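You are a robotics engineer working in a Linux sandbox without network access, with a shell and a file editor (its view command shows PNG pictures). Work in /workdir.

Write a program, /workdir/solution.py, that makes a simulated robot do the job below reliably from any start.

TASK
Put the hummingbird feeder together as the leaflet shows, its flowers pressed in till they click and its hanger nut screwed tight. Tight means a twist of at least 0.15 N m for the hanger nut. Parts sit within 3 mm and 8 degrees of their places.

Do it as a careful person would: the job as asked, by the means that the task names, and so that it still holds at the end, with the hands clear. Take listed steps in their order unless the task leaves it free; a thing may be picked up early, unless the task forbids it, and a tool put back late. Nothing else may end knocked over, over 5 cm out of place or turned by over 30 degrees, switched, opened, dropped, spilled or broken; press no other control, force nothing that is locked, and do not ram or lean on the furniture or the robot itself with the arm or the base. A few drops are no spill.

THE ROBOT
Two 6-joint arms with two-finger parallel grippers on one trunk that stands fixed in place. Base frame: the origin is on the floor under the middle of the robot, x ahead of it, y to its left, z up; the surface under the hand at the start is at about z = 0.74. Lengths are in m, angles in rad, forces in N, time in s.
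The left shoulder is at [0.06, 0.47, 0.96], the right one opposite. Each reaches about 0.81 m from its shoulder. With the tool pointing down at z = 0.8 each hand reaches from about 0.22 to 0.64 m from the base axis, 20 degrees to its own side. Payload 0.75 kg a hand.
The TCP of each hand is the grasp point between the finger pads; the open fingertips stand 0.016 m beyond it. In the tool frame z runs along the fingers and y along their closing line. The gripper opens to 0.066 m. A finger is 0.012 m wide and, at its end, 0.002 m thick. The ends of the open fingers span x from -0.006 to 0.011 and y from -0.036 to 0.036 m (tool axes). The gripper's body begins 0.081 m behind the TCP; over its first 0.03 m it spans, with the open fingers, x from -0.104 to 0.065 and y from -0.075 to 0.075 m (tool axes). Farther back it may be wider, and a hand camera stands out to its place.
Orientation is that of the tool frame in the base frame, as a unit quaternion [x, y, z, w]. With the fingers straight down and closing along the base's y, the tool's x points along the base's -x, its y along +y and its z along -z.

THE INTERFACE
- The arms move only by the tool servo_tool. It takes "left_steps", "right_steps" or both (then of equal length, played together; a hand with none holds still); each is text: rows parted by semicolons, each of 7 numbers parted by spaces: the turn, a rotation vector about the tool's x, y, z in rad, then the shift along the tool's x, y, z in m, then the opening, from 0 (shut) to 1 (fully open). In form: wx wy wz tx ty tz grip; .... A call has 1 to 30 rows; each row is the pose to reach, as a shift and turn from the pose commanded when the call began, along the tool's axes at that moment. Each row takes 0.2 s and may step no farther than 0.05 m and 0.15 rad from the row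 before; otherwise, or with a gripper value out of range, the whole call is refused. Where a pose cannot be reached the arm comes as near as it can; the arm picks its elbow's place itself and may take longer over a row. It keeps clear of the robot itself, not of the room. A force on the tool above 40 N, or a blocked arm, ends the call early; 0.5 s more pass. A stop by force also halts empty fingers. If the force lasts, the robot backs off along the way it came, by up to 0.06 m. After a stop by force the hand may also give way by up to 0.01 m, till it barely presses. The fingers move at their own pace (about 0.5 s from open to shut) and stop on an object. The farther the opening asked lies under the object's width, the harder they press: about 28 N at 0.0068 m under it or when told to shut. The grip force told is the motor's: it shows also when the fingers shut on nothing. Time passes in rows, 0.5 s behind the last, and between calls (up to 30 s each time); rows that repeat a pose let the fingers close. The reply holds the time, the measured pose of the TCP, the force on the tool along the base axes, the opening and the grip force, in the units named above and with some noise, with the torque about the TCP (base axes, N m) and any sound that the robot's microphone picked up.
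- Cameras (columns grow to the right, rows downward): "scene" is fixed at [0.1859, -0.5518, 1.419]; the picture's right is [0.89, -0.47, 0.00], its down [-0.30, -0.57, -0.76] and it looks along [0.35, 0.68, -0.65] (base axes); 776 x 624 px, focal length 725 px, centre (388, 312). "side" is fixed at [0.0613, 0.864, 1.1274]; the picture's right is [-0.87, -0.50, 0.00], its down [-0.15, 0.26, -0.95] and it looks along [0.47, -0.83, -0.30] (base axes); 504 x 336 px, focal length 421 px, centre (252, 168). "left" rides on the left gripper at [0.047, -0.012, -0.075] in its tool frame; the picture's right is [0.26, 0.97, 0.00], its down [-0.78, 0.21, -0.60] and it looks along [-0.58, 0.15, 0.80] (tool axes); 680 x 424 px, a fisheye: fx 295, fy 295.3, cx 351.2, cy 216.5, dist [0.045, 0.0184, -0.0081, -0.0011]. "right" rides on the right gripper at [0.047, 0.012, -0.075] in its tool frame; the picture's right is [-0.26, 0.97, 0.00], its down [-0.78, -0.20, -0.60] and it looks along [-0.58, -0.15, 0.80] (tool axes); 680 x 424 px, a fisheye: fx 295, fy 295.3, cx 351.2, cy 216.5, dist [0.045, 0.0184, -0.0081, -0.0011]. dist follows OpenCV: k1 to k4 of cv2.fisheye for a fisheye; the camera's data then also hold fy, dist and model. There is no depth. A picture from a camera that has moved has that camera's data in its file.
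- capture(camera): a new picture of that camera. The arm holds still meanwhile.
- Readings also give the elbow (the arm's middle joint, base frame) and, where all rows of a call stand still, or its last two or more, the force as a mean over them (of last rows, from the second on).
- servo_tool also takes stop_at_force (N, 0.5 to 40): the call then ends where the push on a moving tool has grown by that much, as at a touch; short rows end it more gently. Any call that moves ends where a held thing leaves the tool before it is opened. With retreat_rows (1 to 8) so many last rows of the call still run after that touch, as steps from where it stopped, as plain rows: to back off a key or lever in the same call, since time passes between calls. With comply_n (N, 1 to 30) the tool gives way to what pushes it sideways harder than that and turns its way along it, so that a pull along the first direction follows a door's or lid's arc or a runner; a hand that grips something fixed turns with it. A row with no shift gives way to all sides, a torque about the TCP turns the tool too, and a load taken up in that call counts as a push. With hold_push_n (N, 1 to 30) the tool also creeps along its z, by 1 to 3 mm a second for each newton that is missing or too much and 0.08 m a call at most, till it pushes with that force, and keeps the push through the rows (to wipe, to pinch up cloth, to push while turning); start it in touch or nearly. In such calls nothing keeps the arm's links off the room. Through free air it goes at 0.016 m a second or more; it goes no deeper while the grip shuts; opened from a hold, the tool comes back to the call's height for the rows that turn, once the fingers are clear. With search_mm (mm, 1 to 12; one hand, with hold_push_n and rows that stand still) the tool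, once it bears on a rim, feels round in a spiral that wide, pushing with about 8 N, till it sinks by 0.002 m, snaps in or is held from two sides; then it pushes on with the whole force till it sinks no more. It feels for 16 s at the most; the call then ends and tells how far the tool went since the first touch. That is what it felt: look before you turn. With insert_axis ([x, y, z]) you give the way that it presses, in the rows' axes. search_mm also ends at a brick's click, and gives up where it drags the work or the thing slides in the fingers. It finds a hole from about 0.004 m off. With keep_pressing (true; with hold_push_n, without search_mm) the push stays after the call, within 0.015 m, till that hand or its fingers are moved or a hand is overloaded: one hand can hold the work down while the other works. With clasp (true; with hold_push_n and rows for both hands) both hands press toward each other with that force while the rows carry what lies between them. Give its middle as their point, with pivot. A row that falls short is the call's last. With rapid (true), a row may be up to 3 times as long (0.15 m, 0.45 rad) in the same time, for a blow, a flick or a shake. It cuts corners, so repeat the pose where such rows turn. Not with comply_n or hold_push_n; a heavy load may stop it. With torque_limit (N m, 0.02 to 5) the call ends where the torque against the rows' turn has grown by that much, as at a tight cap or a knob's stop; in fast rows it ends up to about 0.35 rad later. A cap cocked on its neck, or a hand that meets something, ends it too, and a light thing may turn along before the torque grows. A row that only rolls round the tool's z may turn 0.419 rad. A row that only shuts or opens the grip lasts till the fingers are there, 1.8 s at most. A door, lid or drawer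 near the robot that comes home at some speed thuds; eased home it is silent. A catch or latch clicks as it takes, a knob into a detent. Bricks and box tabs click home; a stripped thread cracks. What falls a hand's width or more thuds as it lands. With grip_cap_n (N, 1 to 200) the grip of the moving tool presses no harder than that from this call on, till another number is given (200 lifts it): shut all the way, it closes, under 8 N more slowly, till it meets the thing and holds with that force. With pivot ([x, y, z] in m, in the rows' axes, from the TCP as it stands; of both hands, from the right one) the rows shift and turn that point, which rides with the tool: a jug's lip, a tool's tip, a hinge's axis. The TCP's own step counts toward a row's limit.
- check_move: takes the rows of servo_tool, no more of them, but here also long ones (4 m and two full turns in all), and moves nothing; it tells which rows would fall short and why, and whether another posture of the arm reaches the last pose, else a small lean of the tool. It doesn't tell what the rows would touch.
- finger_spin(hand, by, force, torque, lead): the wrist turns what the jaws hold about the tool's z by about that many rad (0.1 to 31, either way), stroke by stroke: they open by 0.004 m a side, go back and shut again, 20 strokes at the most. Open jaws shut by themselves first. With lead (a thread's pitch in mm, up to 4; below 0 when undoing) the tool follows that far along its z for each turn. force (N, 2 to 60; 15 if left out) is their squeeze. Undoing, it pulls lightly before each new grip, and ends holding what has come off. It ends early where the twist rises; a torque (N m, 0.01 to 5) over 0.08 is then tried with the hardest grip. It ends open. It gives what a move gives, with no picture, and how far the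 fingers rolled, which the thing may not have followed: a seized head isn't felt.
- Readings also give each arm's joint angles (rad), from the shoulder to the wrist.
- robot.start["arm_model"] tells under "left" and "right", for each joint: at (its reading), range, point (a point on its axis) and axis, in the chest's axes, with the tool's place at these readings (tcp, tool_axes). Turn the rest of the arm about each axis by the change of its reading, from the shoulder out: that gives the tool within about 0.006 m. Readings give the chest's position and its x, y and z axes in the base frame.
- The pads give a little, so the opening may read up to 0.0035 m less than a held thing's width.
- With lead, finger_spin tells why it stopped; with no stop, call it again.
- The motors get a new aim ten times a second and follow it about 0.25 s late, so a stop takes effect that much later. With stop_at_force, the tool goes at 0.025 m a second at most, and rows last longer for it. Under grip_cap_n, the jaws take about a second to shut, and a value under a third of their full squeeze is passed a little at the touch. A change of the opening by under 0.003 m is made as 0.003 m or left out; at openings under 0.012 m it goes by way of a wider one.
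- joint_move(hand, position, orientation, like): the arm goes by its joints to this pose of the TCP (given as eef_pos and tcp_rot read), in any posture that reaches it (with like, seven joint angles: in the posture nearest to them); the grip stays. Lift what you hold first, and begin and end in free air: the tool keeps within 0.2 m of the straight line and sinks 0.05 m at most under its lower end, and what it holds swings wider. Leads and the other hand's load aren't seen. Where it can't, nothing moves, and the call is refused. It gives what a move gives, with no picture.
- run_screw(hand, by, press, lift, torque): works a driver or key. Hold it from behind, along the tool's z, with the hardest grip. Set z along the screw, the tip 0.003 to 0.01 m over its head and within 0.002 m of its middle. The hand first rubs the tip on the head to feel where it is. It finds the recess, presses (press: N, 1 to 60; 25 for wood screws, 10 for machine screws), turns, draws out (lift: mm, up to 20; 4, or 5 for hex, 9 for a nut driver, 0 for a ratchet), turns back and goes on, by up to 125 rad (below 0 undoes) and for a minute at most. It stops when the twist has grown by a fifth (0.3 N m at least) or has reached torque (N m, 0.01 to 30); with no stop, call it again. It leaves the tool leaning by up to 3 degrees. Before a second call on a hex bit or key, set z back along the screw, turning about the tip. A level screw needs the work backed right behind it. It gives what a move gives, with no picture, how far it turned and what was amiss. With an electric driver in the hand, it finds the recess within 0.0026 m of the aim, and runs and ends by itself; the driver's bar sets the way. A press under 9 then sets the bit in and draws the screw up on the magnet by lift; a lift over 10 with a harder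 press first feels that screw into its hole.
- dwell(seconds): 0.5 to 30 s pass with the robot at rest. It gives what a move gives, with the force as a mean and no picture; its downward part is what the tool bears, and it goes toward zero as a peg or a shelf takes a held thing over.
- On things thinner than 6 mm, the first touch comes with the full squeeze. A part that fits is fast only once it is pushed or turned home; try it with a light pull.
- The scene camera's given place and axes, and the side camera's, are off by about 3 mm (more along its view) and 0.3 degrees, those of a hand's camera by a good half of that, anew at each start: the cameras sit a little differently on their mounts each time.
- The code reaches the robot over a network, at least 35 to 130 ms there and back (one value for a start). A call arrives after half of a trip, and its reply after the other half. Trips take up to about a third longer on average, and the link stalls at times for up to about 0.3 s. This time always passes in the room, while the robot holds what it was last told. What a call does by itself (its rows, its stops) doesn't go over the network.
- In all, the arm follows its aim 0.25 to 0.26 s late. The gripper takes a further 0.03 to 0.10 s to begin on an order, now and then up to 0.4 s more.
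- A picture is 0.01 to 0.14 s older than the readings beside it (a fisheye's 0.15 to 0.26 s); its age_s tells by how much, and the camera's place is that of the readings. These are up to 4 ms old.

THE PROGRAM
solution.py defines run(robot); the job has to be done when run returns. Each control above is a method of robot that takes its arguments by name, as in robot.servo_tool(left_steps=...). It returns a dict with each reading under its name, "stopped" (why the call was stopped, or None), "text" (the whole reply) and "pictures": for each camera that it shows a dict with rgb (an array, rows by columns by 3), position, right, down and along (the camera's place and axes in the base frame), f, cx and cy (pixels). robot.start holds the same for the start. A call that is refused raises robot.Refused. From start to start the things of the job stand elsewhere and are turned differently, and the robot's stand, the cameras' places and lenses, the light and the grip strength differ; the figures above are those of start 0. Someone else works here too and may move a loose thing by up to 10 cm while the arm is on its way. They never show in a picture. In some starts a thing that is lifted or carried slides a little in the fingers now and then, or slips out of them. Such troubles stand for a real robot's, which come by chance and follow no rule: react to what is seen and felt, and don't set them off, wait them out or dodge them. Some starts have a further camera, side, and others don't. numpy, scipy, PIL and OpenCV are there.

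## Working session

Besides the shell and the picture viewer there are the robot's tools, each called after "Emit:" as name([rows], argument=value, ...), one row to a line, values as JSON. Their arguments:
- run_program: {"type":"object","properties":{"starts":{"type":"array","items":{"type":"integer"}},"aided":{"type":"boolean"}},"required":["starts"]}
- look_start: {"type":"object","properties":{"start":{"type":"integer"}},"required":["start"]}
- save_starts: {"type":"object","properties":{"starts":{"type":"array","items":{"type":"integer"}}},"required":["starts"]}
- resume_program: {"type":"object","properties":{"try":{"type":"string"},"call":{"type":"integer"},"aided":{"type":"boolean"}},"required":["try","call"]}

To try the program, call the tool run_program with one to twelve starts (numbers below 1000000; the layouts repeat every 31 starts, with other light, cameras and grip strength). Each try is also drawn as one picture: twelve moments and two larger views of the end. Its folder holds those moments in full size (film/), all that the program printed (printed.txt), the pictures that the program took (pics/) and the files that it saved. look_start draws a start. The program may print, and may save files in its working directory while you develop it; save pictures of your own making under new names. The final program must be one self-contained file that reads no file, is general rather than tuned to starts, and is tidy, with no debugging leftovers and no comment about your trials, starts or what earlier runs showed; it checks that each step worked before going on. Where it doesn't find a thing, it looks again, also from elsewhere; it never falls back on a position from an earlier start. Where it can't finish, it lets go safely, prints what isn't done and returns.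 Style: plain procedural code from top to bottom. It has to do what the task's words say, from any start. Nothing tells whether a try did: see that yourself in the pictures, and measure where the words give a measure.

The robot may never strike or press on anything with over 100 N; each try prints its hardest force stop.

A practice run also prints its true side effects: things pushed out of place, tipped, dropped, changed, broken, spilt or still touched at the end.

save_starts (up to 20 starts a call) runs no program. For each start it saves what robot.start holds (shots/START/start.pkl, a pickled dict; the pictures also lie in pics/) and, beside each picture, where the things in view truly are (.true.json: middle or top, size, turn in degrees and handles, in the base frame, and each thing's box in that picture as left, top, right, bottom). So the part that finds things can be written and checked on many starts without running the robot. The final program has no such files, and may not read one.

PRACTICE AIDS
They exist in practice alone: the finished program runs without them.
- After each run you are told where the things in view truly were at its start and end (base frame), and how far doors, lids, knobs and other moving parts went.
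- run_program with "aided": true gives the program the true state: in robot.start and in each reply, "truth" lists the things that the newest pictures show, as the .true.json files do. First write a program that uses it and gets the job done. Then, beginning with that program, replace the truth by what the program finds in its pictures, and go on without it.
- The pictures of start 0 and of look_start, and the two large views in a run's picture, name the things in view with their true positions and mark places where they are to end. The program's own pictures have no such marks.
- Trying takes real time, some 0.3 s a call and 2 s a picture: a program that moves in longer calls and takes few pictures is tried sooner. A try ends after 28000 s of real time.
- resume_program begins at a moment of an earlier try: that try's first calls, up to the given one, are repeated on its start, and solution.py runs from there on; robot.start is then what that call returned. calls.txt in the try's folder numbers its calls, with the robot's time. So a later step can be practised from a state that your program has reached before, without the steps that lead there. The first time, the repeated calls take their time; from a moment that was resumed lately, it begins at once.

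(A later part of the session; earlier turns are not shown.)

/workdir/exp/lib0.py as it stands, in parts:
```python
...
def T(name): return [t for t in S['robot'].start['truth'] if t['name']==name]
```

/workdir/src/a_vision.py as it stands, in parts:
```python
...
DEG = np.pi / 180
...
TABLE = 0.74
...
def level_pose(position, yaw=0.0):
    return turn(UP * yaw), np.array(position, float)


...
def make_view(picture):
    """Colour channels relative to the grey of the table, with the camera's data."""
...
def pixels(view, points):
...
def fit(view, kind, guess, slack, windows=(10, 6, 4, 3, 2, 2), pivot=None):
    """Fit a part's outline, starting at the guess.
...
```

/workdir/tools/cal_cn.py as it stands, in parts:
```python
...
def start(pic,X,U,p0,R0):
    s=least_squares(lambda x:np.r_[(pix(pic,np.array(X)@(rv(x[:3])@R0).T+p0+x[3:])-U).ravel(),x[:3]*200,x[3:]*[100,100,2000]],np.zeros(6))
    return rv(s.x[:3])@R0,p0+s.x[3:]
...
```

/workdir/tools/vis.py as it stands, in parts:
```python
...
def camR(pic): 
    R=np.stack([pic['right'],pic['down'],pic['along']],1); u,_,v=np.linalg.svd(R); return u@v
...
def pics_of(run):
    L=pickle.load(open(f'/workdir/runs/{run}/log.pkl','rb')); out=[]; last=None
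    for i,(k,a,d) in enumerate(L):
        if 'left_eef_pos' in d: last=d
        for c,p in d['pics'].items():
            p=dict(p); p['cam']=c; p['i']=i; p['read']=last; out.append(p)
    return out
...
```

```bash
cd /workdir && cat src/a_vision.py && cat tools/t_find.py
```

```text
"""Assemble the hummingbird feeder: cover, five flowers, ant moat cup, hanger nut.

The arms' readings are some degrees off, so every part is measured in pictures by
fitting its outline, and each hand is steered by what a hand camera sees.
Lengths are in m and angles in rad. A pose is (rotation matrix, position); a part's
origin lies on its axis, at its foot.
"""
import cv2
import numpy as np
from scipy.ndimage import gaussian_filter1d
from scipy.spatial.transform import Rotation

UP = np.array([0.0, 0.0, 1.0])
DEG = np.pi / 180
FIFTH = 2 * np.pi / 5
TABLE = 0.74
TABLE_X = (0.17, 0.80)
TABLE_Y = (-0.50, 0.62)

ROD_TOP = 0.098
PORT_RADIUS = 0.0548
PORT_TOP = 0.0135
SLOT_PITCH = 0.047
SLOT_FLOOR = 0.009
FLOWER_TOP = 0.024
RADIUS = {"dish": 0.079, "cover": 0.103, "holder": 0.122, "cup": 0.025, "nut": 0.016, "flower": 0.013}
YAW_PERIOD = {"cover": FIFTH, "flower": FIFTH, "nut": np.pi}


# ---------------------------------------------------------------- geometry

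def unit(v):
    return v / np.linalg.norm(v, axis=-1, keepdims=True)


def turn(vector):
    return Rotation.from_rotvec(vector).as_matrix()


def turn_vector(matrix):
    return Rotation.from_matrix(matrix).as_rotvec()


def heading(angle):
    angle = np.asarray(angle, float)
    return np.stack([np.cos(angle), np.sin(angle), 0 * angle], -1)


def bearing(v):
    return np.arctan2(v[1], v[0])


def wrap(angle, period=2 * np.pi):
    return (angle + period / 2) % period - period / 2


def level_pose(position, yaw=0.0):
    return turn(UP * yaw), np.array(position, float)


def compose(a, b):
    return a[0] @ b[0], a[0] @ b[1] + a[1]


def invert(a):
    return a[0].T, -a[0].T @ a[1]


def place(pose, points):
    return np.asarray(points) @ pose[0].T + pose[1]


def flat_distance(a, b):
    return np.linalg.norm((np.asarray(a) - b)[..., :2], axis=-1)


def lean(a, b=UP):
    return np.arccos(np.clip(a @ b, -1, 1))


# ---------------------------------------------------------------- pictures

def make_view(picture):
    """Colour channels relative to the grey of the table, with the camera's data."""
    rgb = picture["rgb"].astype(np.float32)
    top = rgb.max(2)
    grey = (top - rgb.min(2) < 0.3 * top) & (top > 70)
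    rgb /= np.median(rgb[grey], axis=0) if grey.sum() > 1000 else 150.0
    r, g, b = cv2.split(rgb)
    smooth = cv2.GaussianBlur(rgb, (0, 0), 1.2)
    dark = cv2.morphologyEx(np.uint8(smooth.max(2) < 0.4), cv2.MORPH_OPEN, np.ones((7, 7), np.uint8))
    count, labels, stats, _ = cv2.connectedComponentsWithStats(dark)
    robot_parts = np.isin(labels, [i for i in range(1, count) if stats[i, cv2.CC_STAT_AREA] > 2500])
    axes = np.stack([picture["right"], picture["down"], picture["along"]], 1)
    return {
        "axes": Rotation.from_matrix(axes).as_matrix(),
        "eye": np.array(picture["position"], float),
        "focal": np.array([picture["f"], picture.get("fy", picture["f"])]),
        "centre": np.array([picture["cx"], picture["cy"]]),
        "dist": picture.get("dist"),
        "hidden": cv2.dilate(np.float32(robot_parts), np.ones((7, 7), np.uint8)),
        "light": (r + g + b) / 3,
        "r": r,
        "red": r - g,
        "warm": r - b,
        "yellow": g - b,
        "petal": (g - b) / (g + b + 0.08),
        "rgb": rgb,
    }


def pixels(view, points):
    q = (points - view["eye"]) @ view["axes"]
    if view["dist"] is None:
        return q[..., :2] / np.maximum(q[..., 2:], 1e-3) * view["focal"] + view["centre"]
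    radius = np.hypot(q[..., 0], q[..., 1]) + 1e-12
    angle = np.minimum(np.arctan2(radius, q[..., 2]), 1.5)
    bent = angle * np.polyval([*view["dist"][::-1], 1.0], angle ** 2)
    return q[..., :2] * (bent / radius)[..., None] * view["focal"] + view["centre"]


def sample(image, uv, outside=0.0):
    flat = np.clip(uv, -10, 5000).astype(np.float32).reshape(-1, 2)
    padded = np.resize(flat, (-(-len(flat) // 1024), 1024, 2))
    values = cv2.remap(image, padded, None, cv2.INTER_LINEAR, borderValue=float(outside))
    return values.ravel()[:len(flat)].reshape(uv.shape[:-1])


def colour_mask(view, colour):
    """1 where a pixel has the colour, 0 where not."""
    if "is_" + colour not in view:
        r, g, b = cv2.split(cv2.GaussianBlur(view["rgb"], (0, 0), 0.8))
        if colour == "red":
            mask = (r - g > 0.1 * r + 0.03) & (g - b < 0.3 * (r - g))
        elif colour == "yellow":
            mask = (g - b > 0.5 * g + 0.03) & (g > 0.68 * r)
        else:
            mask = (r - b > 0.22 * r + 0.03) & (g - b > 0.6 * (r - g)) & (r > 0.95 * g)
        view["is_" + colour] = np.float32(mask)
    return view["is_" + colour]


# ---------------------------------------------------------------- outlines of the parts

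def circle(radius, z, count, centre=(0.0, 0.0)):
    out = heading((np.arange(count) + 0.5) * 2 * np.pi / count)
    return out * radius + [centre[0], centre[1], z], np.cross(UP, out), out


def segment(a, b, count):
    a, b = np.array(a, float), np.array(b, float)
    return a + (b - a) * (np.arange(count)[:, None] + 0.5) / count, np.tile(unit(b - a), (count, 1))


def crease(points, tangents, outward, eye, keep=None):
    """Points of a sharp edge with the direction across it, as seen from the eye."""
    across = unit(np.cross(tangents, points - eye))
    across *= np.where((across * outward).sum(1) < 0, -1, 1)[:, None]
    return (points, across) if keep is None else (points[keep], across[keep])


def rim(radius, z, count, eye, side=0, centre=(0.0, 0.0)):
    """A round edge: all of it (side 0), the half that faces the eye (1) or the far half (-1)."""
    points, tangents, out = circle(radius, z, count, centre)
    return crease(points, tangents, out, eye, side * (unit(eye - points) * out).sum(1) >= 0.03 * abs(side))


def tube(points, tangents, radius, eye):
    """Both flanks of a round bar."""
    sight = points - eye
    sight -= tangents * (sight * tangents).sum(1, keepdims=True)
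    sine = np.minimum(radius / np.linalg.norm(sight, axis=1, keepdims=True), 0.99)
    side = unit(np.cross(tangents, sight)) * np.sqrt(1 - sine ** 2)
    across = np.vstack([side - unit(sight) * sine, -side - unit(sight) * sine])
    return np.vstack([points, points]) + radius * across, across


def petal_radius(angle):
    return 0.01165 + 0.00155 * np.cos(5 * angle)


def flower_outline(eye, with_stem):
    angle = np.arange(50) * FIFTH / 10
    points = heading(angle) * petal_radius(angle)[:, None] + UP * FLOWER_TOP
    tangents = unit(np.roll(points, -1, 0) - np.roll(points, 1, 0))
    edges = [crease(points, tangents, np.cross(tangents, UP), eye), rim(0.0084, 0.0092, 28, eye),
             tube(*segment(UP * 0.0095, UP * 0.017, 5), 0.0085, eye)]
    if with_stem:
        edges += [rim(0.003, 0.0, 14, eye), tube(*segment(UP * 0.001, UP * 0.008, 5), 0.004, eye)]
    points, across = (np.vstack(part) for part in zip(*edges))
    past = (points + across * 0.0007)[:, None] + unit(points - eye)[:, None] * np.linspace(-0.03, 0.03, 61)[:, None]
    z = past[..., 2]
    flare = np.clip((z - 0.018) / (FLOWER_TOP - 0.018), 0, 1)
    width = 0.0085 + (petal_radius(np.arctan2(past[..., 1], past[..., 0])) - 0.0085) * flare
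    inside = (z > 0) & (z < FLOWER_TOP) & (np.hypot(past[..., 0], past[..., 1]) < np.where(z < 0.009, 0.0035, width))
    clear = ~inside.any(1)
    return points[clear], across[clear]


def outline(kind, eye):
    """The edges of a part in its own frame: (points, across), channel, and 1 if the channel falls across them."""
    if kind == "cover":
        edges = [(tube(*circle(0.1003, 0.0075, 60)[:2], 0.0022, eye), "red", 1),
                 (rim(0.0839, 0.0086, 60, eye, -1), "red", 1)]
        for k in range(5):
            out = heading((k + 0.5) * FIFTH)
            edges += [(rim(0.00436, 0.0119, 12, eye, 0, heading(k * FIFTH) * PORT_RADIUS), "r", -1),
                      (tube(*segment(out * 0.087 + UP * 0.0074, out * 0.096 + UP * 0.0074, 4), 0.0019, eye), "red", 1)]
        return edges
    if kind == "dish":
        tip = crease(*circle(0.0018, ROD_TOP, 12), eye)
        far = (tip[0] * eye)[:, :2].sum(1) < -0.7 * 0.0018 * np.linalg.norm(eye[:2])
        return [(rim(0.0785, 0.0341, 90, eye), "light", 1), (rim(0.0522, -0.0005, 40, eye), "light", -1),
                (tube(*segment(UP * 0.04, UP * 0.094, 18), 0.0026, eye), "warm", 1),
                ((tip[0][far], tip[1][far]), "warm", 1)]
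    if kind == "cup":
        return [(rim(0.0245, 0.026, 40, eye, -1), "red", 1), (rim(0.0219, 0.026, 40, eye), "r", -1),
                (rim(0.0233, 0.0033, 40, eye, 1), "red", 1),
                (tube(*segment(UP * 0.006, UP * 0.014, 3), 0.0237, eye), "red", 1),
                (tube(*segment(UP * 0.015, UP * 0.024, 3), 0.0242, eye), "red", 1),
                (rim(0.00784, 0.028, 16, eye), "r", 1), (rim(0.00322, 0.028, 10, eye), "r", -1)]
    if kind == "nut":
        angle = np.linspace(-0.9, np.pi + 0.9, 26)
        out = np.stack([np.cos(angle), 0 * angle, np.sin(angle)], 1)
        points, across = tube(out * 0.014 + UP * 0.037, np.cross([0, 1.0, 0], out), 0.0017, eye)
        sight = points - eye
        behind = points + sight * ((0.014 - points[:, 2]) / np.minimum(sight[:, 2], -1e-3))[:, None]
        clear = flat_distance(behind, 0.0) > 0.0145
        shoulder = rim(0.01355, 0.0138, 40, eye, -1)
        flank = abs(np.cross(unit(eye * [1, 1, 0]), shoulder[0])[:, 2]) > 0.007
        return [((points[clear], across[clear]), "yellow", 1), (rim(0.0133, 0.0, 40, eye, 1), "yellow", 1),
                (tube(*segment(UP * 0.002, UP * 0.013, 6), 0.01355, eye), "yellow", 1),
                ((shoulder[0][flank], shoulder[1][flank]), "yellow", 1)]
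    if kind == "holder":
        edges = []
        for out, half, count in ((heading(0), 0.025, 10), (heading(np.pi / 2), 0.119, 36)):
            for o in (out, -out):
                middle, along = o * (0.144 - half), np.cross(UP, o) * half
                z = 0.0 if (eye - middle) @ o > 0 else 0.018
                edges.append((crease(*segment(middle - along + UP * z, middle + along + UP * z, count), o, eye), "warm", 1))
                if z == 0.0 and (eye - middle) @ o > 0.03:
                    top = segment(middle - along + UP * 0.018, middle + along + UP * 0.018, count)
                    edges.append((crease(*top, o, eye), "r", 1))
        return edges
    if kind == "flower":
        return [(flower_outline(eye, False), "petal", 1)]
    if kind == "free flower":
        return [(flower_outline(eye, True), "yellow", 1)]
    edges = []
    for side in (1, -1):
        a, b, c, d = (np.array([x, side * (0.033 + y), z]) for x, y, z in (
            (-0.02046, 0.0052, -0.04), (-0.0016, 0.0001, 0.0132), (0.00905, 0.00285, 0.0138), (0.0144, 0.01325, -0.012)))
        edges += [(crease(*segment(a, b, 24), [0, -side, 0], eye), "light", -1),
                  (crease(*segment(c, d, 16), [0, side, 1], eye), "light", -1)]
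    return edges


# ---------------------------------------------------------------- fitting outlines to pictures

def measure_edges(view, kind, pose, window):
    """For the outline's points in view: where they are, and how many pixels off the picture has the edge."""
    edges = outline(kind, place(invert(pose), view["eye"]))
    points = place(pose, np.vstack([e[0][0] for e in edges]))
    across = np.vstack([e[0][1] for e in edges]) @ pose[0].T
    scale = np.linalg.norm(points - view["eye"], axis=1) / view["focal"][0]
    uv = pixels(view, points)
    step = pixels(view, points + across * scale[:, None]) - uv
    steps = np.arange(-window - 2, window + 2.01, 0.5)
    lines = uv[:, None] + steps[:, None] * step[:, None]
    bundle = lines + np.array([-1, 0, 1])[:, None, None, None] * (step[:, ::-1] * [1, -1])[:, None]
    profile = np.zeros(lines.shape[:2])
    first = 0
    for (part, _), channel, sign in edges:
        if len(part):
            rows = slice(first, first + len(part))
            profile[rows] = -sign * sample(view[channel], bundle[:, rows]).mean(0)
            first += len(part)
    slope = 2 * gaussian_filter1d(profile, 1.2, axis=1, order=1, mode="nearest")
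    hidden = sample(view["hidden"], lines + 2 * np.sign(lines - view["centre"]), 1.0) > 0.1
    slope[hidden] = 0
    i = np.arange(len(points))
    k = np.argmax((slope * np.exp(-0.35 * (steps / window) ** 2))[:, 3:-3], 1) + 3
    for _ in range(2):
        k = k + (slope[i, k + 1] > slope[i, k]) - 1 * (slope[i, k - 1] > slope[i, k])
    a, b, c = slope[i, k - 1], slope[i, k], slope[i, k + 1]
    offset = steps[k] + 0.5 * np.clip(0.5 * (a - c) / np.minimum(a - 2 * b + c, -1e-9), -1, 1)
    shown = ~hidden[:, len(steps) // 2]
    found = shown & (b > 0.02) & (a > 0) & (c > 0)
    return points, across / scale[:, None], offset, found, shown


def fit(view, kind, guess, slack, windows=(10, 6, 4, 3, 2, 2), pivot=None):
    """Fit a part's outline, starting at the guess.

    slack tells how far off the guess may be: tilt, yaw, sideways, height. The tilt is about the pivot.
    Gives the pose, the change that led to it, the share of the outline that agrees and the share in view.
    """
    pivot = guess[1] if pivot is None else pivot
    prior = np.diag(1 / np.array(slack, float)[[0, 0, 1, 2, 2, 3]] ** 2)
    change, pose = np.zeros(6), guess
    for window in windows:
        points, across, offset, found, shown = measure_edges(view, kind, pose, window)
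        rows = np.column_stack([np.cross(points - pivot, across)[:, :2],
                                np.cross(points - pose[1], across) @ pose[0][:, 2], across])[found]
        step = np.zeros(6)
        for spread in max(0.5, window / 4) * np.array([4, 3, 2, 1.5, 1, 1, 1]):
            weighted = rows.T / (1 + ((offset[found] - rows @ step) / spread) ** 2) / max(0.7, window / 4) ** 2
            step = np.linalg.solve(weighted @ rows + prior, weighted @ offset[found] - prior @ change)
        change += step
        tilt = turn([change[0], change[1], 0])
        pose = tilt @ guess[0] @ turn(UP * change[2]), pivot + tilt @ (guess[1] + change[3:] - pivot)
    agree = (abs(offset[found] - rows @ step) < max(1.0, window / 3)).sum()
    return {"pose": pose, "change": change, "match": agree / max(shown.sum(), 1), "shown": shown.mean(),
            "score": agree / (shown.sum() + 0.25 * (~shown).sum() + 5)}


def fit_any_yaw(view, kind, guess, slack, windows=(16, 10, 6, 4, 3, 2, 2), pivot=None):
    period = YAW_PERIOD.get(kind)
    yaws = [0.0] if period is None else np.arange(6) * period / 6
    starts = [(guess[0] @ turn(UP * yaw), guess[1]) for yaw in yaws]
    fits = [dict(fit(view, kind, start, slack, windows, pivot), guess=start) for start in starts]
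    return max(fits, key=lambda f: f["score"])


def search_pattern(kind):
    """The part's colour, points that should show it, points around that shouldn't, and the grid step."""
    if kind == "cover":
        inner = np.vstack([circle(r, 0.012, n)[0] for r, n in ((0.03, 6), (0.075, 14))])
        return "red", inner, circle(0.118, 0.005, 16)[0], 0.008
    if kind == "cup":
        inner = np.vstack([circle(0.019, z, 8)[0] for z in (0.008, 0.026)])
        return "red", inner, circle(0.04, 0.014, 14)[0], 0.004
    if kind == "nut":
        inner = np.vstack([circle(0.009, z, 6)[0] for z in (0.004, 0.013)])
        return "brass", inner, np.vstack([circle(r, 0.006, 10)[0] for r in (0.024, 0.034)]), 0.003
    if kind == "flower":
        return "yellow", circle(0.006, 0.009, 8)[0], circle(0.024, 0.009, 10)[0], 0.003
    if kind == "dish":
        around = np.vstack([circle(r, z, 6)[0] for r, z in ((0.016, 0.05), (0.016, 0.08), (0.035, 0.02))])
        return "brass", segment(UP * 0.037, UP * 0.095, 10)[0], around, 0.002
    x = np.linspace(-0.108, 0.108, 7)
    inner = [[u, v, 0.018] for u in x for v in (-0.016, 0.016)]
    around = [[u, v, 0.009] for u in x for v in (-0.048, 0.048)] + [[u, v, 0.009] for u in (-0.14, 0.14) for v in (-0.015, 0, 0.015)]
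    return "brass", np.array(inner), np.array(around), 0.008


def candidates(view, kind, z, near=None, within=1.0, count=4):
    """Level poses at height z at which the picture has a patch of the part's colour and size."""
    colour, inner, around, step = search_pattern(kind)
    mask = colour_mask(view, colour)
    grid = np.stack(np.meshgrid(np.arange(*TABLE_X, step), np.arange(*TABLE_Y, step), [z]), -1).reshape(-1, 3)
    if near is not None:
        grid = grid[flat_distance(grid, near) < within]
    close = cv2.dilate(mask, np.ones((25, 25) if kind in ("cover", "holder") else (5, 5), np.uint8))
    grid = grid[sample(close, pixels(view, grid + UP * inner[:, 2].mean())) > 0]
    if not len(grid):
        return []
    likely = np.where(view["hidden"] > 0, np.float32(0.3), mask)
    yaws = np.arange(0, 180, 10) * DEG if kind == "holder" else [0.0]
    scores = np.array([sample(likely, pixels(view, grid[:, None] + inner @ turn(UP * yaw).T), 0.3).mean(1)
                       - sample(likely, pixels(view, grid[:, None] + around @ turn(UP * yaw).T), 0.3).mean(1)
                       for yaw in yaws])
    best, poses = scores.max(0), []
    while len(poses) < count and best.max() > 0.3:
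        i = np.argmax(best)
        poses.append(level_pose(grid[i], yaws[np.argmax(scores[:, i])]))
        best[flat_distance(grid, grid[i]) < min(RADIUS[kind], 0.04)] = -1
    return poses


def find(view, kind, z, doubt, near=None, within=1.0):
    """The best fit of a part that stands level at height z, or None. doubt: the camera's tilt and height error."""
    slack = (doubt[0], 0.3, 0.03, doubt[1])
    best = None
    for guess in candidates(view, kind, z, near, within):
        size = RADIUS[kind] * view["focal"][0] / np.linalg.norm(guess[1] - view["eye"])
        windows = np.maximum(2, np.round(min(0.3 * size, 20) * np.array([1, 0.7, 0.45, 0.3, 0.2, 0.1, 0.1])))
        result = fit_any_yaw(view, kind, guess, slack, windows, view.get("pivot"))
        sane = np.hypot(*result["change"][:2]) < 3 * doubt[0] + 0.02 and abs(result["change"][5]) < 3 * doubt[1] + 0.003
        if sane and result["shown"] > 0.3 and (best is None or result["score"] > best["score"]):
            best = result
        if best is not None and best["score"] > 0.75:
            break
    return best if best is not None and best["score"] > 0.45 else None
import sys,json,pickle,time,glob; sys.path.insert(0,'/workdir/src')
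from a_vision import *
np.set_printoptions(precision=1,suppress=True,linewidth=200)
NAME={'dish':'feeder dish','cover':'feeder cover','holder':'flower holder','cup':'ant moat cup','nut':'hanger nut'}
cam=sys.argv[1]; t0=time.time()
for s in range(31):
    d=pickle.load(open(f'/workdir/shots/{s}/start.pkl','rb')); v=make_view(d['pictures'][cam])
    th={t['name']:t for f in glob.glob(f'/workdir/shots/{s}/pics/*.true.json') for t in json.load(open(f))['things']}
    doubt=(0.006,0.003)
    if cam in('left','right'): v['pivot']=np.array(d[cam+'_eef_pos']); doubt=(0.05,0.005)
    o='%2d'%s
    for k,n in NAME.items():
        f=find(v,k,TABLE,doubt)
        if f is None: o+=' | %-6s    none     '%k; continue
        e=flat_distance(f['guess'][1]+f['change'][3:],th[n]['centre'])*1e3
        o+=' | %-6s %4.0f%s s%.2f'%(k,e,'!' if e>(10 if cam=='scene' else 45) else ' ',f['score'])
        if k in('cover','nut','holder'): o+=' %3.0f'%(wrap(bearing(f['pose'][0][:,0])-(th[n]['yaw']-(18 if k=='cover' else 0))*DEG,FIFTH if k=='cover' else np.pi)/DEG)
    print(o)
print(time.time()-t0)
```

```bash
cd /workdir && cat exp/lib0.py exp/lib1.py tools/vis.py tools/kin.py tools/grid.py; ls shots/3 shots/3/pics; python3 -c "
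import json
print(json.dumps(json.load(open('/workdir/shots/3/pics/'+[f for f in __import__('os').listdir('/workdir/shots/3/pics') if 'scene.true' in f][0])))[:3000])"
```

```text
import numpy as np, cv2, pickle, time
from scipy.spatial.transform import Rotation as Rot
LOG=[]
S={}
def Rz(a): return Rot.from_euler('z',a).as_matrix()
def Ry(a): return Rot.from_euler('y',a).as_matrix()
def toolR(yaw,tilt=0.): return Rz(yaw)@Ry(-tilt)@np.diag([-1.,1,-1])
def note(kind,args,r):
    S['r']=r
    d={k:v for k,v in r.items() if k!='pictures'}
    d['pics']={c:{k:v for k,v in p.items()} for c,p in r.get('pictures',{}).items()}
    LOG.append((kind,args,d))
    return r
def pose(h):
    r=S['r']; return np.array(r[h+'_eef_pos']),Rot.from_quat(r[h+'_tcp_rot']).as_matrix()
def init(robot):
    S['robot']=robot; note('start',{},robot.start)
    for h in('left','right'):
        S['g'+h]=1.0
        S['c'+h]=pose(h)
def servo(h,rows,**kw):
    txt='; '.join(' '.join('%.5f'%v for v in row) for row in rows)
    a={h+'_steps':txt,**kw}
    return note('servo',a,S['robot'].servo_tool(**a))
def cmd_to(h,p,R,g=None,step=0.03,rstep=0.12,hold=1,**kw):
    if g is not None: S['g'+h]=g
    p=np.array(p,float)
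    while True:
        p0,R0=S['c'+h]
        d=R0.T@(p-p0); w=Rot.from_matrix(R0.T@R).as_rotvec()
        n=max(1,int(np.ceil(max(np.linalg.norm(d)/step,np.linalg.norm(w)/rstep))))
        m=min(n,30-hold)
        rows=[list(w*i/n)+list(d*i/n)+[S['g'+h]] for i in range(1,m+1)]
        rows+=[rows[-1]]*hold
        r=servo(h,rows,**kw)
        S['c'+h]=(p0+R0@d*m/n,R0@Rot.from_rotvec(w*m/n).as_matrix())
        if m==n or r['stopped']: return r
def cap(c): return note('cap',{'camera':c},S['robot'].capture(camera=c))
def show(h,tag=''):
    p,R=pose(h); pc,Rc=S['c'+h]; r=S['r']
    print(tag,h,'t',r['clock'],'p',p,'err mm',np.round((p-pc)*1e3,1),'rot deg',np.round(np.degrees(Rot.from_matrix(R@Rc.T).as_rotvec()),2),'F',r[h+'_contact_force'],'w',r[h+'_gripper_width'],'stop',r['stopped'],list(r.get('pictures',{})))
def dump(name='log.pkl'): pickle.dump(LOG,open(name,'wb'))
def T(name): return [t for t in S['robot'].start['truth'] if t['name']==name]
J=[0,1,3,4,5,6]
def unit(v): return v/np.linalg.norm(v,axis=-1,keepdims=True)
def rv(w): return Rot.from_rotvec(w).as_matrix()
def fk(m,q,chest=np.array([0,0,.96])):
    R=np.eye(3); t=np.zeros(3); A=[];Pp=[]
    for j,a in zip(J,q):
        ax=unit(np.array(m['axis'][j])); pt=np.array(m['point'][j])
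        A.append(R@ax); Pp.append(R@pt+t); Q=rv(ax*(a-m['at'][j]))
        t=R@(pt-Q@pt)+t; R=R@Q
    p=R@m['tcp']+t; A=np.array(A)
    return p+chest,R@Rot.from_matrix(np.array(m['tool_axes']).T).as_matrix(),np.vstack([np.cross(A,p-np.array(Pp)).T,A.T])
def cap(c):
    r=S['r']; x=note('cap',{'camera':c},S['robot'].capture(camera=c)); S['r']=r; return x
def rel(h,d,w=(0,0,0),amps=(),rep=1,band=(4,14,14,8,8,6),**kw):
    p,R=pose(h); base=np.r_[R.T@w,R.T@d]
    Jc=fk(S['robot'].start['arm_model'][h],np.array(S['r'][h+'_joint angles'])[J])[2]
    e=Jc@(np.array(band)*1e-3); e=np.r_[R.T@e[3:],R.T@e[:3]]
    rows=[list(base)+[S['g'+h]]]
    for i,a in enumerate(amps): rows+=[list(base+e*a*(-1)**i)+[S['g'+h]]]*rep
    rows+=[rows[0]]
    return servo(h,rows,**kw)
def go(h,p,R,g=None,n=2,**kw):
    for i in range(n):
        S['c'+h]=pose(h); r=cmd_to(h,p,R,g,**kw)
    return r
import numpy as np, cv2, pickle
from scipy.spatial.transform import Rotation as Rot
from scipy.ndimage import map_coordinates, gaussian_filter1d
UP=np.array([0,0,1.])
def unit(v): return v/np.linalg.norm(v,axis=-1,keepdims=True)
def rv(w): return Rot.from_rotvec(w).as_matrix()
def camR(pic): 
    R=np.stack([pic['right'],pic['down'],pic['along']],1); u,_,v=np.linalg.svd(R); return u@v
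def pix(pic,P):
    Q=(P-pic['position'])@camR(pic)
    if 'dist' not in pic: return Q[...,:2]/Q[...,2:]*pic['f']+[pic['cx'],pic['cy']]
    r=np.hypot(Q[...,0],Q[...,1])+1e-12; t=np.arctan2(r,Q[...,2]); k=pic['dist']
    d=t*(1+k[0]*t**2+k[1]*t**4+k[2]*t**6+k[3]*t**8)/r
    return Q[...,:2]*d[...,None]*[pic['f'],pic['fy']]+[pic['cx'],pic['cy']]
def ray(pic,uv):
    q=(np.asarray(uv,float)-[pic['cx'],pic['cy']])/[pic['f'],pic.get('fy',pic['f'])]
    if 'dist' in pic:
        d=np.linalg.norm(q,axis=-1,keepdims=True)+1e-12; t=d.copy(); k=pic['dist']
        for _ in range(12): t=d/(1+k[0]*t**2+k[1]*t**4+k[2]*t**6+k[3]*t**8)
        Q=np.concatenate([q/d*np.sin(t),np.cos(t)],-1)
    else: Q=unit(np.concatenate([q,np.ones_like(q[...,:1])],-1))
    return Q@camR(pic).T
def onplane(pic,uv,z):
    d=ray(pic,uv); return pic['position']+d*((z-pic['position'][2])/d[...,2:])
def pics_of(run):
    L=pickle.load(open(f'/workdir/runs/{run}/log.pkl','rb')); out=[]; last=None
    for i,(k,a,d) in enumerate(L):
        if 'left_eef_pos' in d: last=d
        for c,p in d['pics'].items():
            p=dict(p); p['cam']=c; p['i']=i; p['read']=last; out.append(p)
    return out
def rectify(pic,centre,half,n=600,z=None):
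    g=np.linspace(-half,half,n); X,Y=np.meshgrid(-g,-g,indexing='ij')
    P=np.stack([X+centre[0],Y+centre[1],0*X+centre[2]],-1); uv=pix(pic,P).astype(np.float32)
    return cv2.remap(pic['rgb'],uv[...,0],uv[...,1],cv2.INTER_CUBIC)
from vis import *
J=[0,1,3,4,5,6]
def fk(m,q,chest=np.array([0,0,.96])):
    R=np.eye(3); t=np.zeros(3); A=[];Pp=[]
    for j,a in zip(J,q):
        ax=unit(np.array(m['axis'][j])); pt=np.array(m['point'][j])
        A.append(R@ax); Pp.append(R@pt+t); Q=rv(ax*(a-m['at'][j]))
        t=R@(pt-Q@pt)+t; R=R@Q
    p=R@m['tcp']+t; A=np.array(A)
    return p+chest,R@Rot.from_matrix(np.array(m['tool_axes']).T).as_matrix(),np.vstack([np.cross(A,p-np.array(Pp)).T,A.T])
def ik(m,p,R,q):
    q=np.array(q,float)
    for _ in range(40):
        p0,R0,Jc=fk(m,q); e=np.r_[p-p0,Rot.from_matrix(R@R0.T).as_rotvec()]
        if abs(e).max()<1e-6: break
        d=np.linalg.solve(Jc.T@Jc+1e-6*np.eye(6),Jc.T@e); q+=d/max(1,abs(d).max()/.3)
    return q,abs(e).max()
import sys,numpy as np,cv2,glob,os
# usage: grid.py out cols scale [crop x0,y0,x1,y1|-] files...
out,cols,scale,crop=sys.argv[1],int(sys.argv[2]),float(sys.argv[3]),sys.argv[4]
ims=[]
for f in sys.argv[5:]:
    im=cv2.imread(f)
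    if crop!='-':
        x0,y0,x1,y1=map(int,crop.split(',')); im=im[y0:y1,x0:x1]
    im=cv2.resize(im,None,fx=scale,fy=scale,interpolation=cv2.INTER_CUBIC if scale>1 else cv2.INTER_AREA)
    cv2.putText(im,os.path.basename(f)[:-4],(3,14),0,0.5,(255,0,255),1); ims.append(im)
H=max(i.shape[0] for i in ims);W=max(i.shape[1] for i in ims)
ims=[cv2.copyMakeBorder(i,0,H-i.shape[0],0,W-i.shape[1],0) for i in ims]
while len(ims)%cols: ims.append(np.zeros_like(ims[0]))
cv2.imwrite(out,np.vstack([np.hstack(ims[i:i+cols]) for i in range(0,len(ims),cols)]))
shots/3:
pics
start.pkl

shots/3/pics:
000_left.json
000_left.png
000_left.true.json
000_right.json
000_right.png
000_right.true.json
000_scene.json
000_scene.png
000_scene.true.json
000_side.json
000_side.png
000_side.true.json
{"time_s": 0.0, "things": [{"name": "feeder dish", "centre": [0.526, 0.071, 0.789], "size": [0.157, 0.157, 0.098], "yaw": -108.0, "tilt": 0, "foot_top_z": [0.74, 0.838], "box": [293, 328, 421, 430]}, {"name": "feeder cover", "centre": [0.56, 0.303, 0.755], "size": [0.205, 0.205, 0.03], "yaw": -92.0, "tilt": 0, "foot_top_z": [0.74, 0.77], "box": [139, 450, 331, 619]}, {"name": "ant moat cup", "centre": [0.565, -0.151, 0.754], "size": [0.049, 0.049, 0.028], "yaw": -101.0, "tilt": 0, "foot_top_z": [0.74, 0.768], "box": [383, 251, 417, 284]}, {"name": "flower port", "centre": [0.478, -0.103, 0.761], "size": [0.025, 0.025, 0.024], "yaw": -88.0, "tilt": 0, "foot_top_z": [0.749, 0.773], "box": [435, 289, 455, 308]}, {"name": "flower port", "centre": [0.48, -0.15, 0.761], "size": [0.025, 0.025, 0.024], "yaw": -88.0, "tilt": 0, "foot_top_z": [0.749, 0.773], "box": [447, 268, 466, 286]}, {"name": "flower port", "centre": [0.481, -0.197, 0.761], "size": [0.025, 0.025, 0.024], "yaw": -88.0, "tilt": 0, "foot_top_z":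 [0.749, 0.773], "box": [458, 248, 476, 266]}, {"name": "flower port", "centre": [0.483, -0.244, 0.761], "size": [0.025, 0.025, 0.024], "yaw": -88.0, "tilt": 0, "foot_top_z": [0.749, 0.773], "box": [468, 229, 486, 246]}, {"name": "flower port", "centre": [0.484, -0.291, 0.761], "size": [0.025, 0.025, 0.024], "yaw": -88.0, "tilt": 0, "foot_top_z": [0.749, 0.773], "box": [478, 211, 495, 228]}, {"name": "hanger nut", "centre": [0.609, -0.22, 0.766], "size": [0.032, 0.027, 0.053], "yaw": -90.0, "tilt": 0, "foot_top_z": [0.74, 0.793], "box": [382, 210, 400, 245]}, {"name": "flower holder", "centre": [0.481, -0.197, 0.749], "size": [0.238, 0.05, 0.018], "yaw": -88.0, "tilt": 0, "foot_top_z": [0.74, 0.758], "box": [420, 212, 506, 330]}]}
```

View /workdir/start0/pics/000_scene.png

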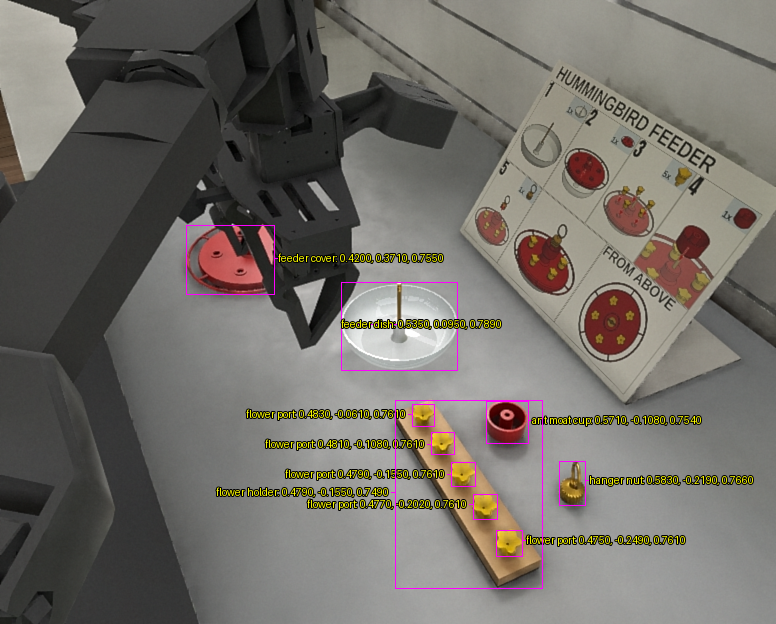

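```bash
cd /workdir && cat > tools/t_scene.py <<'E'
import sys,json,pickle,time,glob; sys.path.insert(0,'/workdir/src')
from a_vision import *
np.set_printoptions(precision=1,suppress=True,linewidth=200)
NAME={'dish':'feeder dish','cover':'feeder cover','holder':'flower holder','cup':'ant moat cup','nut':'hanger nut'}
for s in map(int,sys.argv[1:]):
    d=pickle.load(open(f'/workdir/shots/{s}/start.pkl','rb')); p=d['pictures']['scene']; v=make_view(p)
    th={t['name']:t for f in glob.glob(f'/workdir/shots/{s}/pics/*.true.json') for t in json.load(open(f))['things']}
    print(s,p['position'],p['f'],p['cx'],p['cy'],p.get('dist'),p['rgb'].shape, np.linalg.det(np.stack([p['right'],p['down'],p['along']])))
    for k,n in NAME.items():
        c=np.array(th[n]['centre']); c[2]=TABLE
        g=level_pose(c,(th[n]['yaw']-(18 if k=='cover' else 0))*DEG)
        f=fit(v,k,g,(0.002,0.3,0.03,0.001),(10,8,6,4,3,2,2))
        print('   ',k,'dpos',f['change'][3:]*1e3,'tilt',f['change'][:3]/DEG,'px',pixels(v,f['pose'][1])-pixels(v,c),'at',pixels(v,c),'s %.2f'%f['score'])
E
python3 tools/t_scene.py 1 3 11 14 24 25
```

```text
1 [0.3 0.9 1.4] 757.8 388.0 312.0 None (624, 776, 3) 1.000000257633
    dish dpos [-7.1 -6.4  1.1] tilt [-0.2  0.1 -0. ] px [ 6.2 -2.8] at [388.5 376.3] s 0.89
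    cover dpos [-3.  -9.6 -4.3] tilt [ 0.1  0.2 -0.3] px [ 6.1 -3.4] at [252.2 499.6] s 0.96
    holder dpos [ -6.6 -14.7  -0.2] tilt [-0.   0.  -0.5] px [ 5.1 -4. ] at [485.6 269. ] s 0.78
    cup dpos [ -5.9 -11.1  -0.6] tilt [ 0.  0. -0.] px [ 5.6 -2.9] at [315.  283.7] s 0.95
    nut dpos [ -7.5 -16.1  -0.1] tilt [  0.   -0.  -12.6] px [ 6.5 -3.9] at [363.7 239.3] s 0.55
3 [0.2 0.7 1.5] 821.6 388.0 312.0 None (624, 776, 3) 0.999887275702
    dish dpos [ 5.4 -0.2 -1. ] tilt [-0. -0.  0.] px [-3.8 -0.9] at [361.4 391.2] s 0.93
    cover dpos [ 5.9 -1.2 -5.4] tilt [0.1 0.1 0.5] px [-3.4 -0.2] at [239.7 530.6] s 0.93
    holder dpos [ 7.7 -3.  -0.3] tilt [ 0.  -0.   0.2] px [-4.3 -2.5] at [469.5 272.7] s 0.65
    cup dpos [ 7.2 -1.1 -0.6] tilt [0. 0. 0.] px [-4.2 -1.5] at [403.7 276. ] s 0.93
    nut dpos [ 7.9 -3.1 -0.2] tilt [ 0.  -0.  29.3] px [-3.9 -2.4] at [395.3 240.6] s 0.51
11 [0.3 0.8 1.6] 748.5 388.0 312.0 None (624, 776, 3) 1.000057185679
    dish dpos [ 3.6  4.3 -2.5] tilt [ 0.1 -0.   0. ] px [-3.2  2.7] at [390.  334.8] s 0.94
    cover dpos [ 4.7  1.8 -6.1] tilt [ 0.3  0.2 -0.2] px [-3.6  2.6] at [299.7 495.7] s 0.83
    holder dpos [ 2.4  8.4 -0.2] tilt [ 0.  -0.  -0.1] px [-2.5  3.1] at [462.  216.9] s 0.73
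    cup dpos [ 2.   6.8 -0.7] tilt [ 0.  0. -0.] px [-2.3  2.9] at [395.1 240.6] s 0.96
    nut dpos [ 1.8  5.9 -0.3] tilt [-0.  -0.   7.1] px [-1.9  2. ] at [368.1 179. ] s 0.56
14 [0.2 0.9 1.8] 857.2 388.0 312.0 None (624, 776, 3) 1.000022024736
    dish dpos [-4.3  2.  -1.3] tilt [0.1 0.  0. ] px [2.1 2. ] at [348.8 354.3] s 0.91
    cover dpos [-2.9 -0.8 -4.3] tilt [ 0.3  0.1 -0.6] px [2.2 1.7] at [337.7 493.4] s 0.76
    holder dpos [-4.6  3.9 -0.4] tilt [ 0.  -0.  -0.1] px [1.8 2.1] at [447. 250.] s 0.92
    cup dpos [-5.2  3.7 -0.4] tilt [ 0.  0. -0.] px [2.1 2.1] at [383.1 262.4] s 0.93
    nut dpos [-4.6  1.5 -0.1] tilt [ 0. -0. 11.] px [2.1 1. ] at [397.3 219.2] s 0.57
24 [0.3 0.7 1.6] 728.2 388.0 312.0 None (624, 776, 3) 1.000105116124
    dish dpos [11.4  2.6 -1.6] tilt [ 0.1 -0.1  0. ] px [-7.9  0.4] at [384.3 343.6] s 0.92
    cover dpos [11.5 -0.5 -5.7] tilt [0.3 0.1 0.1] px [-8.2 -0.5] at [309.3 505.1] s 0.85
    holder dpos [12.3  5.  -0.4] tilt [0.  0.  0.6] px [-7.9  0.9] at [474.5 244.1] s 0.83
    cup dpos [12.1  4.2 -0.6] tilt [ 0.  0. -0.] px [-7.7  0.7] at [406.6 244.4] s 0.96
    nut dpos [12.6  2.3 -0.1] tilt [ -0.    0.  -11.5] px [-7.2 -0.3] at [417.5 192.7] s 0.48
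25 [0.3 1.2 1.6] 857.2 388.0 312.0 None (624, 776, 3) 1.000159377314
    dish dpos [-0.3  1.7 -0.9] tilt [ 0. -0.  0.] px [-0.1  1.1] at [414.8 378.3] s 0.85
    cover dpos [ 0.4 -2.9 -3.9] tilt [ 0.3  0.1 -0.1] px [0.5 0.5] at [298.6 465.7] s 0.89
    holder dpos [-0.8  2.3 -0.5] tilt [ 0.  -0.  -0.3] px [0.3 1. ] at [499.6 301.6] s 0.94
    cup dpos [-0.1  2.8 -0.5] tilt [0. 0. 0.] px [-0.3  1. ] at [387.7 283.8] s 0.93
    nut dpos [ 0.5  0.1 -0.1] tilt [ 0.   0.  -9.5] px [-0.3  0.1] at [415.4 259.9] s 0.52
```

```bash
cd /workdir && cat > /tmp/a.py <<'E'
import sys; sys.path.insert(0,'/workdir/tools')
from vis import *
np.set_printoptions(precision=2,suppress=True,linewidth=200)
d=pickle.load(open('/workdir/shots/0/start.pkl','rb'))
print(d.keys()); print(d['arm_model']['left']['range']); print(d['text'][-900:])
for p in pics_of('004_start0'):
    h=p['cam']
    if h not in('left','right'): continue
    r=p['read']; R=Rot.from_quat(r[h+'_tcp_rot']).as_matrix()
    print(h,p['i'],R.T@(p['position']-np.array(r[h+'_eef_pos']))*1e3, np.degrees(Rot.from_matrix(R.T@camR(p)).as_rotvec()),p.get('age_s'))
P=[]
for s in range(31):
    d=pickle.load(open(f'/workdir/shots/{s}/start.pkl','rb')); P.append(np.r_[d['left_eef_pos'],d['right_eef_pos'],d['left_tcp_rot'],d['left_gripper_width']])
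print(np.min(P,0),np.max(P,0))
E
python3 /tmp/a.py | cut -c1-300 | head -50
```

```text
dict_keys(['stopped', 'text', 'clock', 'left_eef_pos', 'left_tcp_rot', 'left_contact_force', 'left_torque', 'left_gripper_width', 'left_gripper_force', 'left_joint angles', 'left_elbow', 'right_eef_pos', 'right_tcp_rot', 'right_contact_force', 'right_torque', 'right_gripper_width', 'right_gripper_fo
[[-3.05433, 3.05433], [-1.81514, 1.22173], [0.0, 0.0], [0.03491, 3.10669], [-3.05433, 3.05433], [-1.8326, 2.19911], [-3.05433, 3.05433]]
clock: 0.0
left_eef_pos: [0.3366, 0.1067, 0.9847]
left_tcp_rot: [0.003, 1.0, 0.009, -0.007]
left_contact_force: [0.3, 0.0, 0.0]
left_torque: [0.02, 0.01, -0.01]
left_gripper_width: 0.0659
left_gripper_force: 0.0
left_joint angles: [0.92, 0.365, 0.0, 1.321, 0.0, 1.478, 0.915]
left_elbow: [0.159, 0.3399, 1.2189]
right_eef_pos: [0.3016, -0.1848, 1.1049]
right_tcp_rot: [-0.001, 1.0, -0.008, -0.006]
right_contact_force: [-0.1, 0.0, -0.9]
right_torque: [0.0, -0.02, 0.03]
right_gripper_width: 0.0659
right_gripper_force: 0.0
right_joint angles: [0.869, 0.077, 0.0, 1.326, 0.0, 1.759, 0.864]
right_elbow: [0.113, -0.407, 1.2551]
chest position: [-0.0002, 0.0002, 0.9602]
chest axes: [[1.0, -0.0004, 0.0], [0.0004, 1.0, 0.0], [0.0, 0.0, 1.0]]
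right 0 [ 47.    11.57 -76.54] [-25.67 -33.33 100.92] 0.251
left 0 [ 46.89 -11.81 -75.57] [-31.16 -24.02  72.57] 0.211
left 3 [ 47.   -12.25 -75.27] [-31.14 -23.97  72.57] 0.221
left 6 [ 47.29 -11.98 -75.52] [-31.15 -23.95  72.63] 0.223
left 9 [ 47.4 -12.1 -75.6] [-31.04 -23.97  72.58] 0.216
left 12 [ 47.94 -12.46 -75.6 ] [-31.09 -24.09  72.61] 0.242
left 15 [ 47.66 -11.93 -75.48] [-31.12 -24.01  72.52] 0.231
left 18 [ 46.52 -12.06 -75.82] [-31.14 -23.94  72.62] 0.224
left 21 [ 46.93 -12.45 -75.52] [-31.27 -24.07  72.64] 0.227
left 24 [ 46.66 -13.02 -75.48] [-31.23 -24.19  72.55] 0.219
left 27 [ 46.9  -12.92 -75.52] [-31.12 -24.15  72.55] 0.232
left 30 [ 46.65 -12.26 -75.54] [-31.21 -24.03  72.65] 0.236
left 33 [ 46.57 -11.9  -75.45] [-31.22 -24.03  72.6 ] 0.225
left 36 [ 46.99 -12.17 -75.47] [-31.15 -23.89  72.6 ] 0.227
left 39 [ 46.64 -11.96 -75.72] [-31.19 -23.96  72.65] 0.239
left 42 [ 46.36 -12.29 -75.49] [-31.12 -24.01  72.65] 0.211
left 46 [ 46.8  -12.2  -75.35] [-31.16 -24.01  72.63] 0.242
left 48 [ 46.75 -12.2  -75.46] [-31.14 -24.03  72.59] 0.243
left 50 [ 47.1  -12.05 -75.64] [-31.2  -23.99  72.56] 0.241
left 52 [ 46.8  -12.3  -75.46] [-31.26 -24.01  72.62] 0.216
right 54 [ 46.62  11.51 -76.8 ] [-25.62 -33.33 100.97] 0.231
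right 56 [ 46.63  11.31 -76.72] [-25.65 -33.32 100.95] 0.229
right 58 [ 46.57  11.46 -76.54] [-25.61 -33.33 100.96] 0.237
right 60 [ 47.18  11.15 -76.39] [-25.78 -33.29 100.99] 0.245
right 67 [ 47.15  11.43 -76.75] [-25.71 -33.34 100.96] 0.232
right 69 [ 47.36  11.45 -76.63] [-25.72 -33.34 100.98] 0.229
right 71 [ 46.96  11.35 -76.67] [-25.73 -33.36 100.96] 0.237
right 73 [ 47.03  11.48 -76.7 ] [-25.6  -33.47 100.88] 0.234
right 75 [ 46.93  11.59 -76.66] [-25.63 -33.47 100.99] 0.232
```

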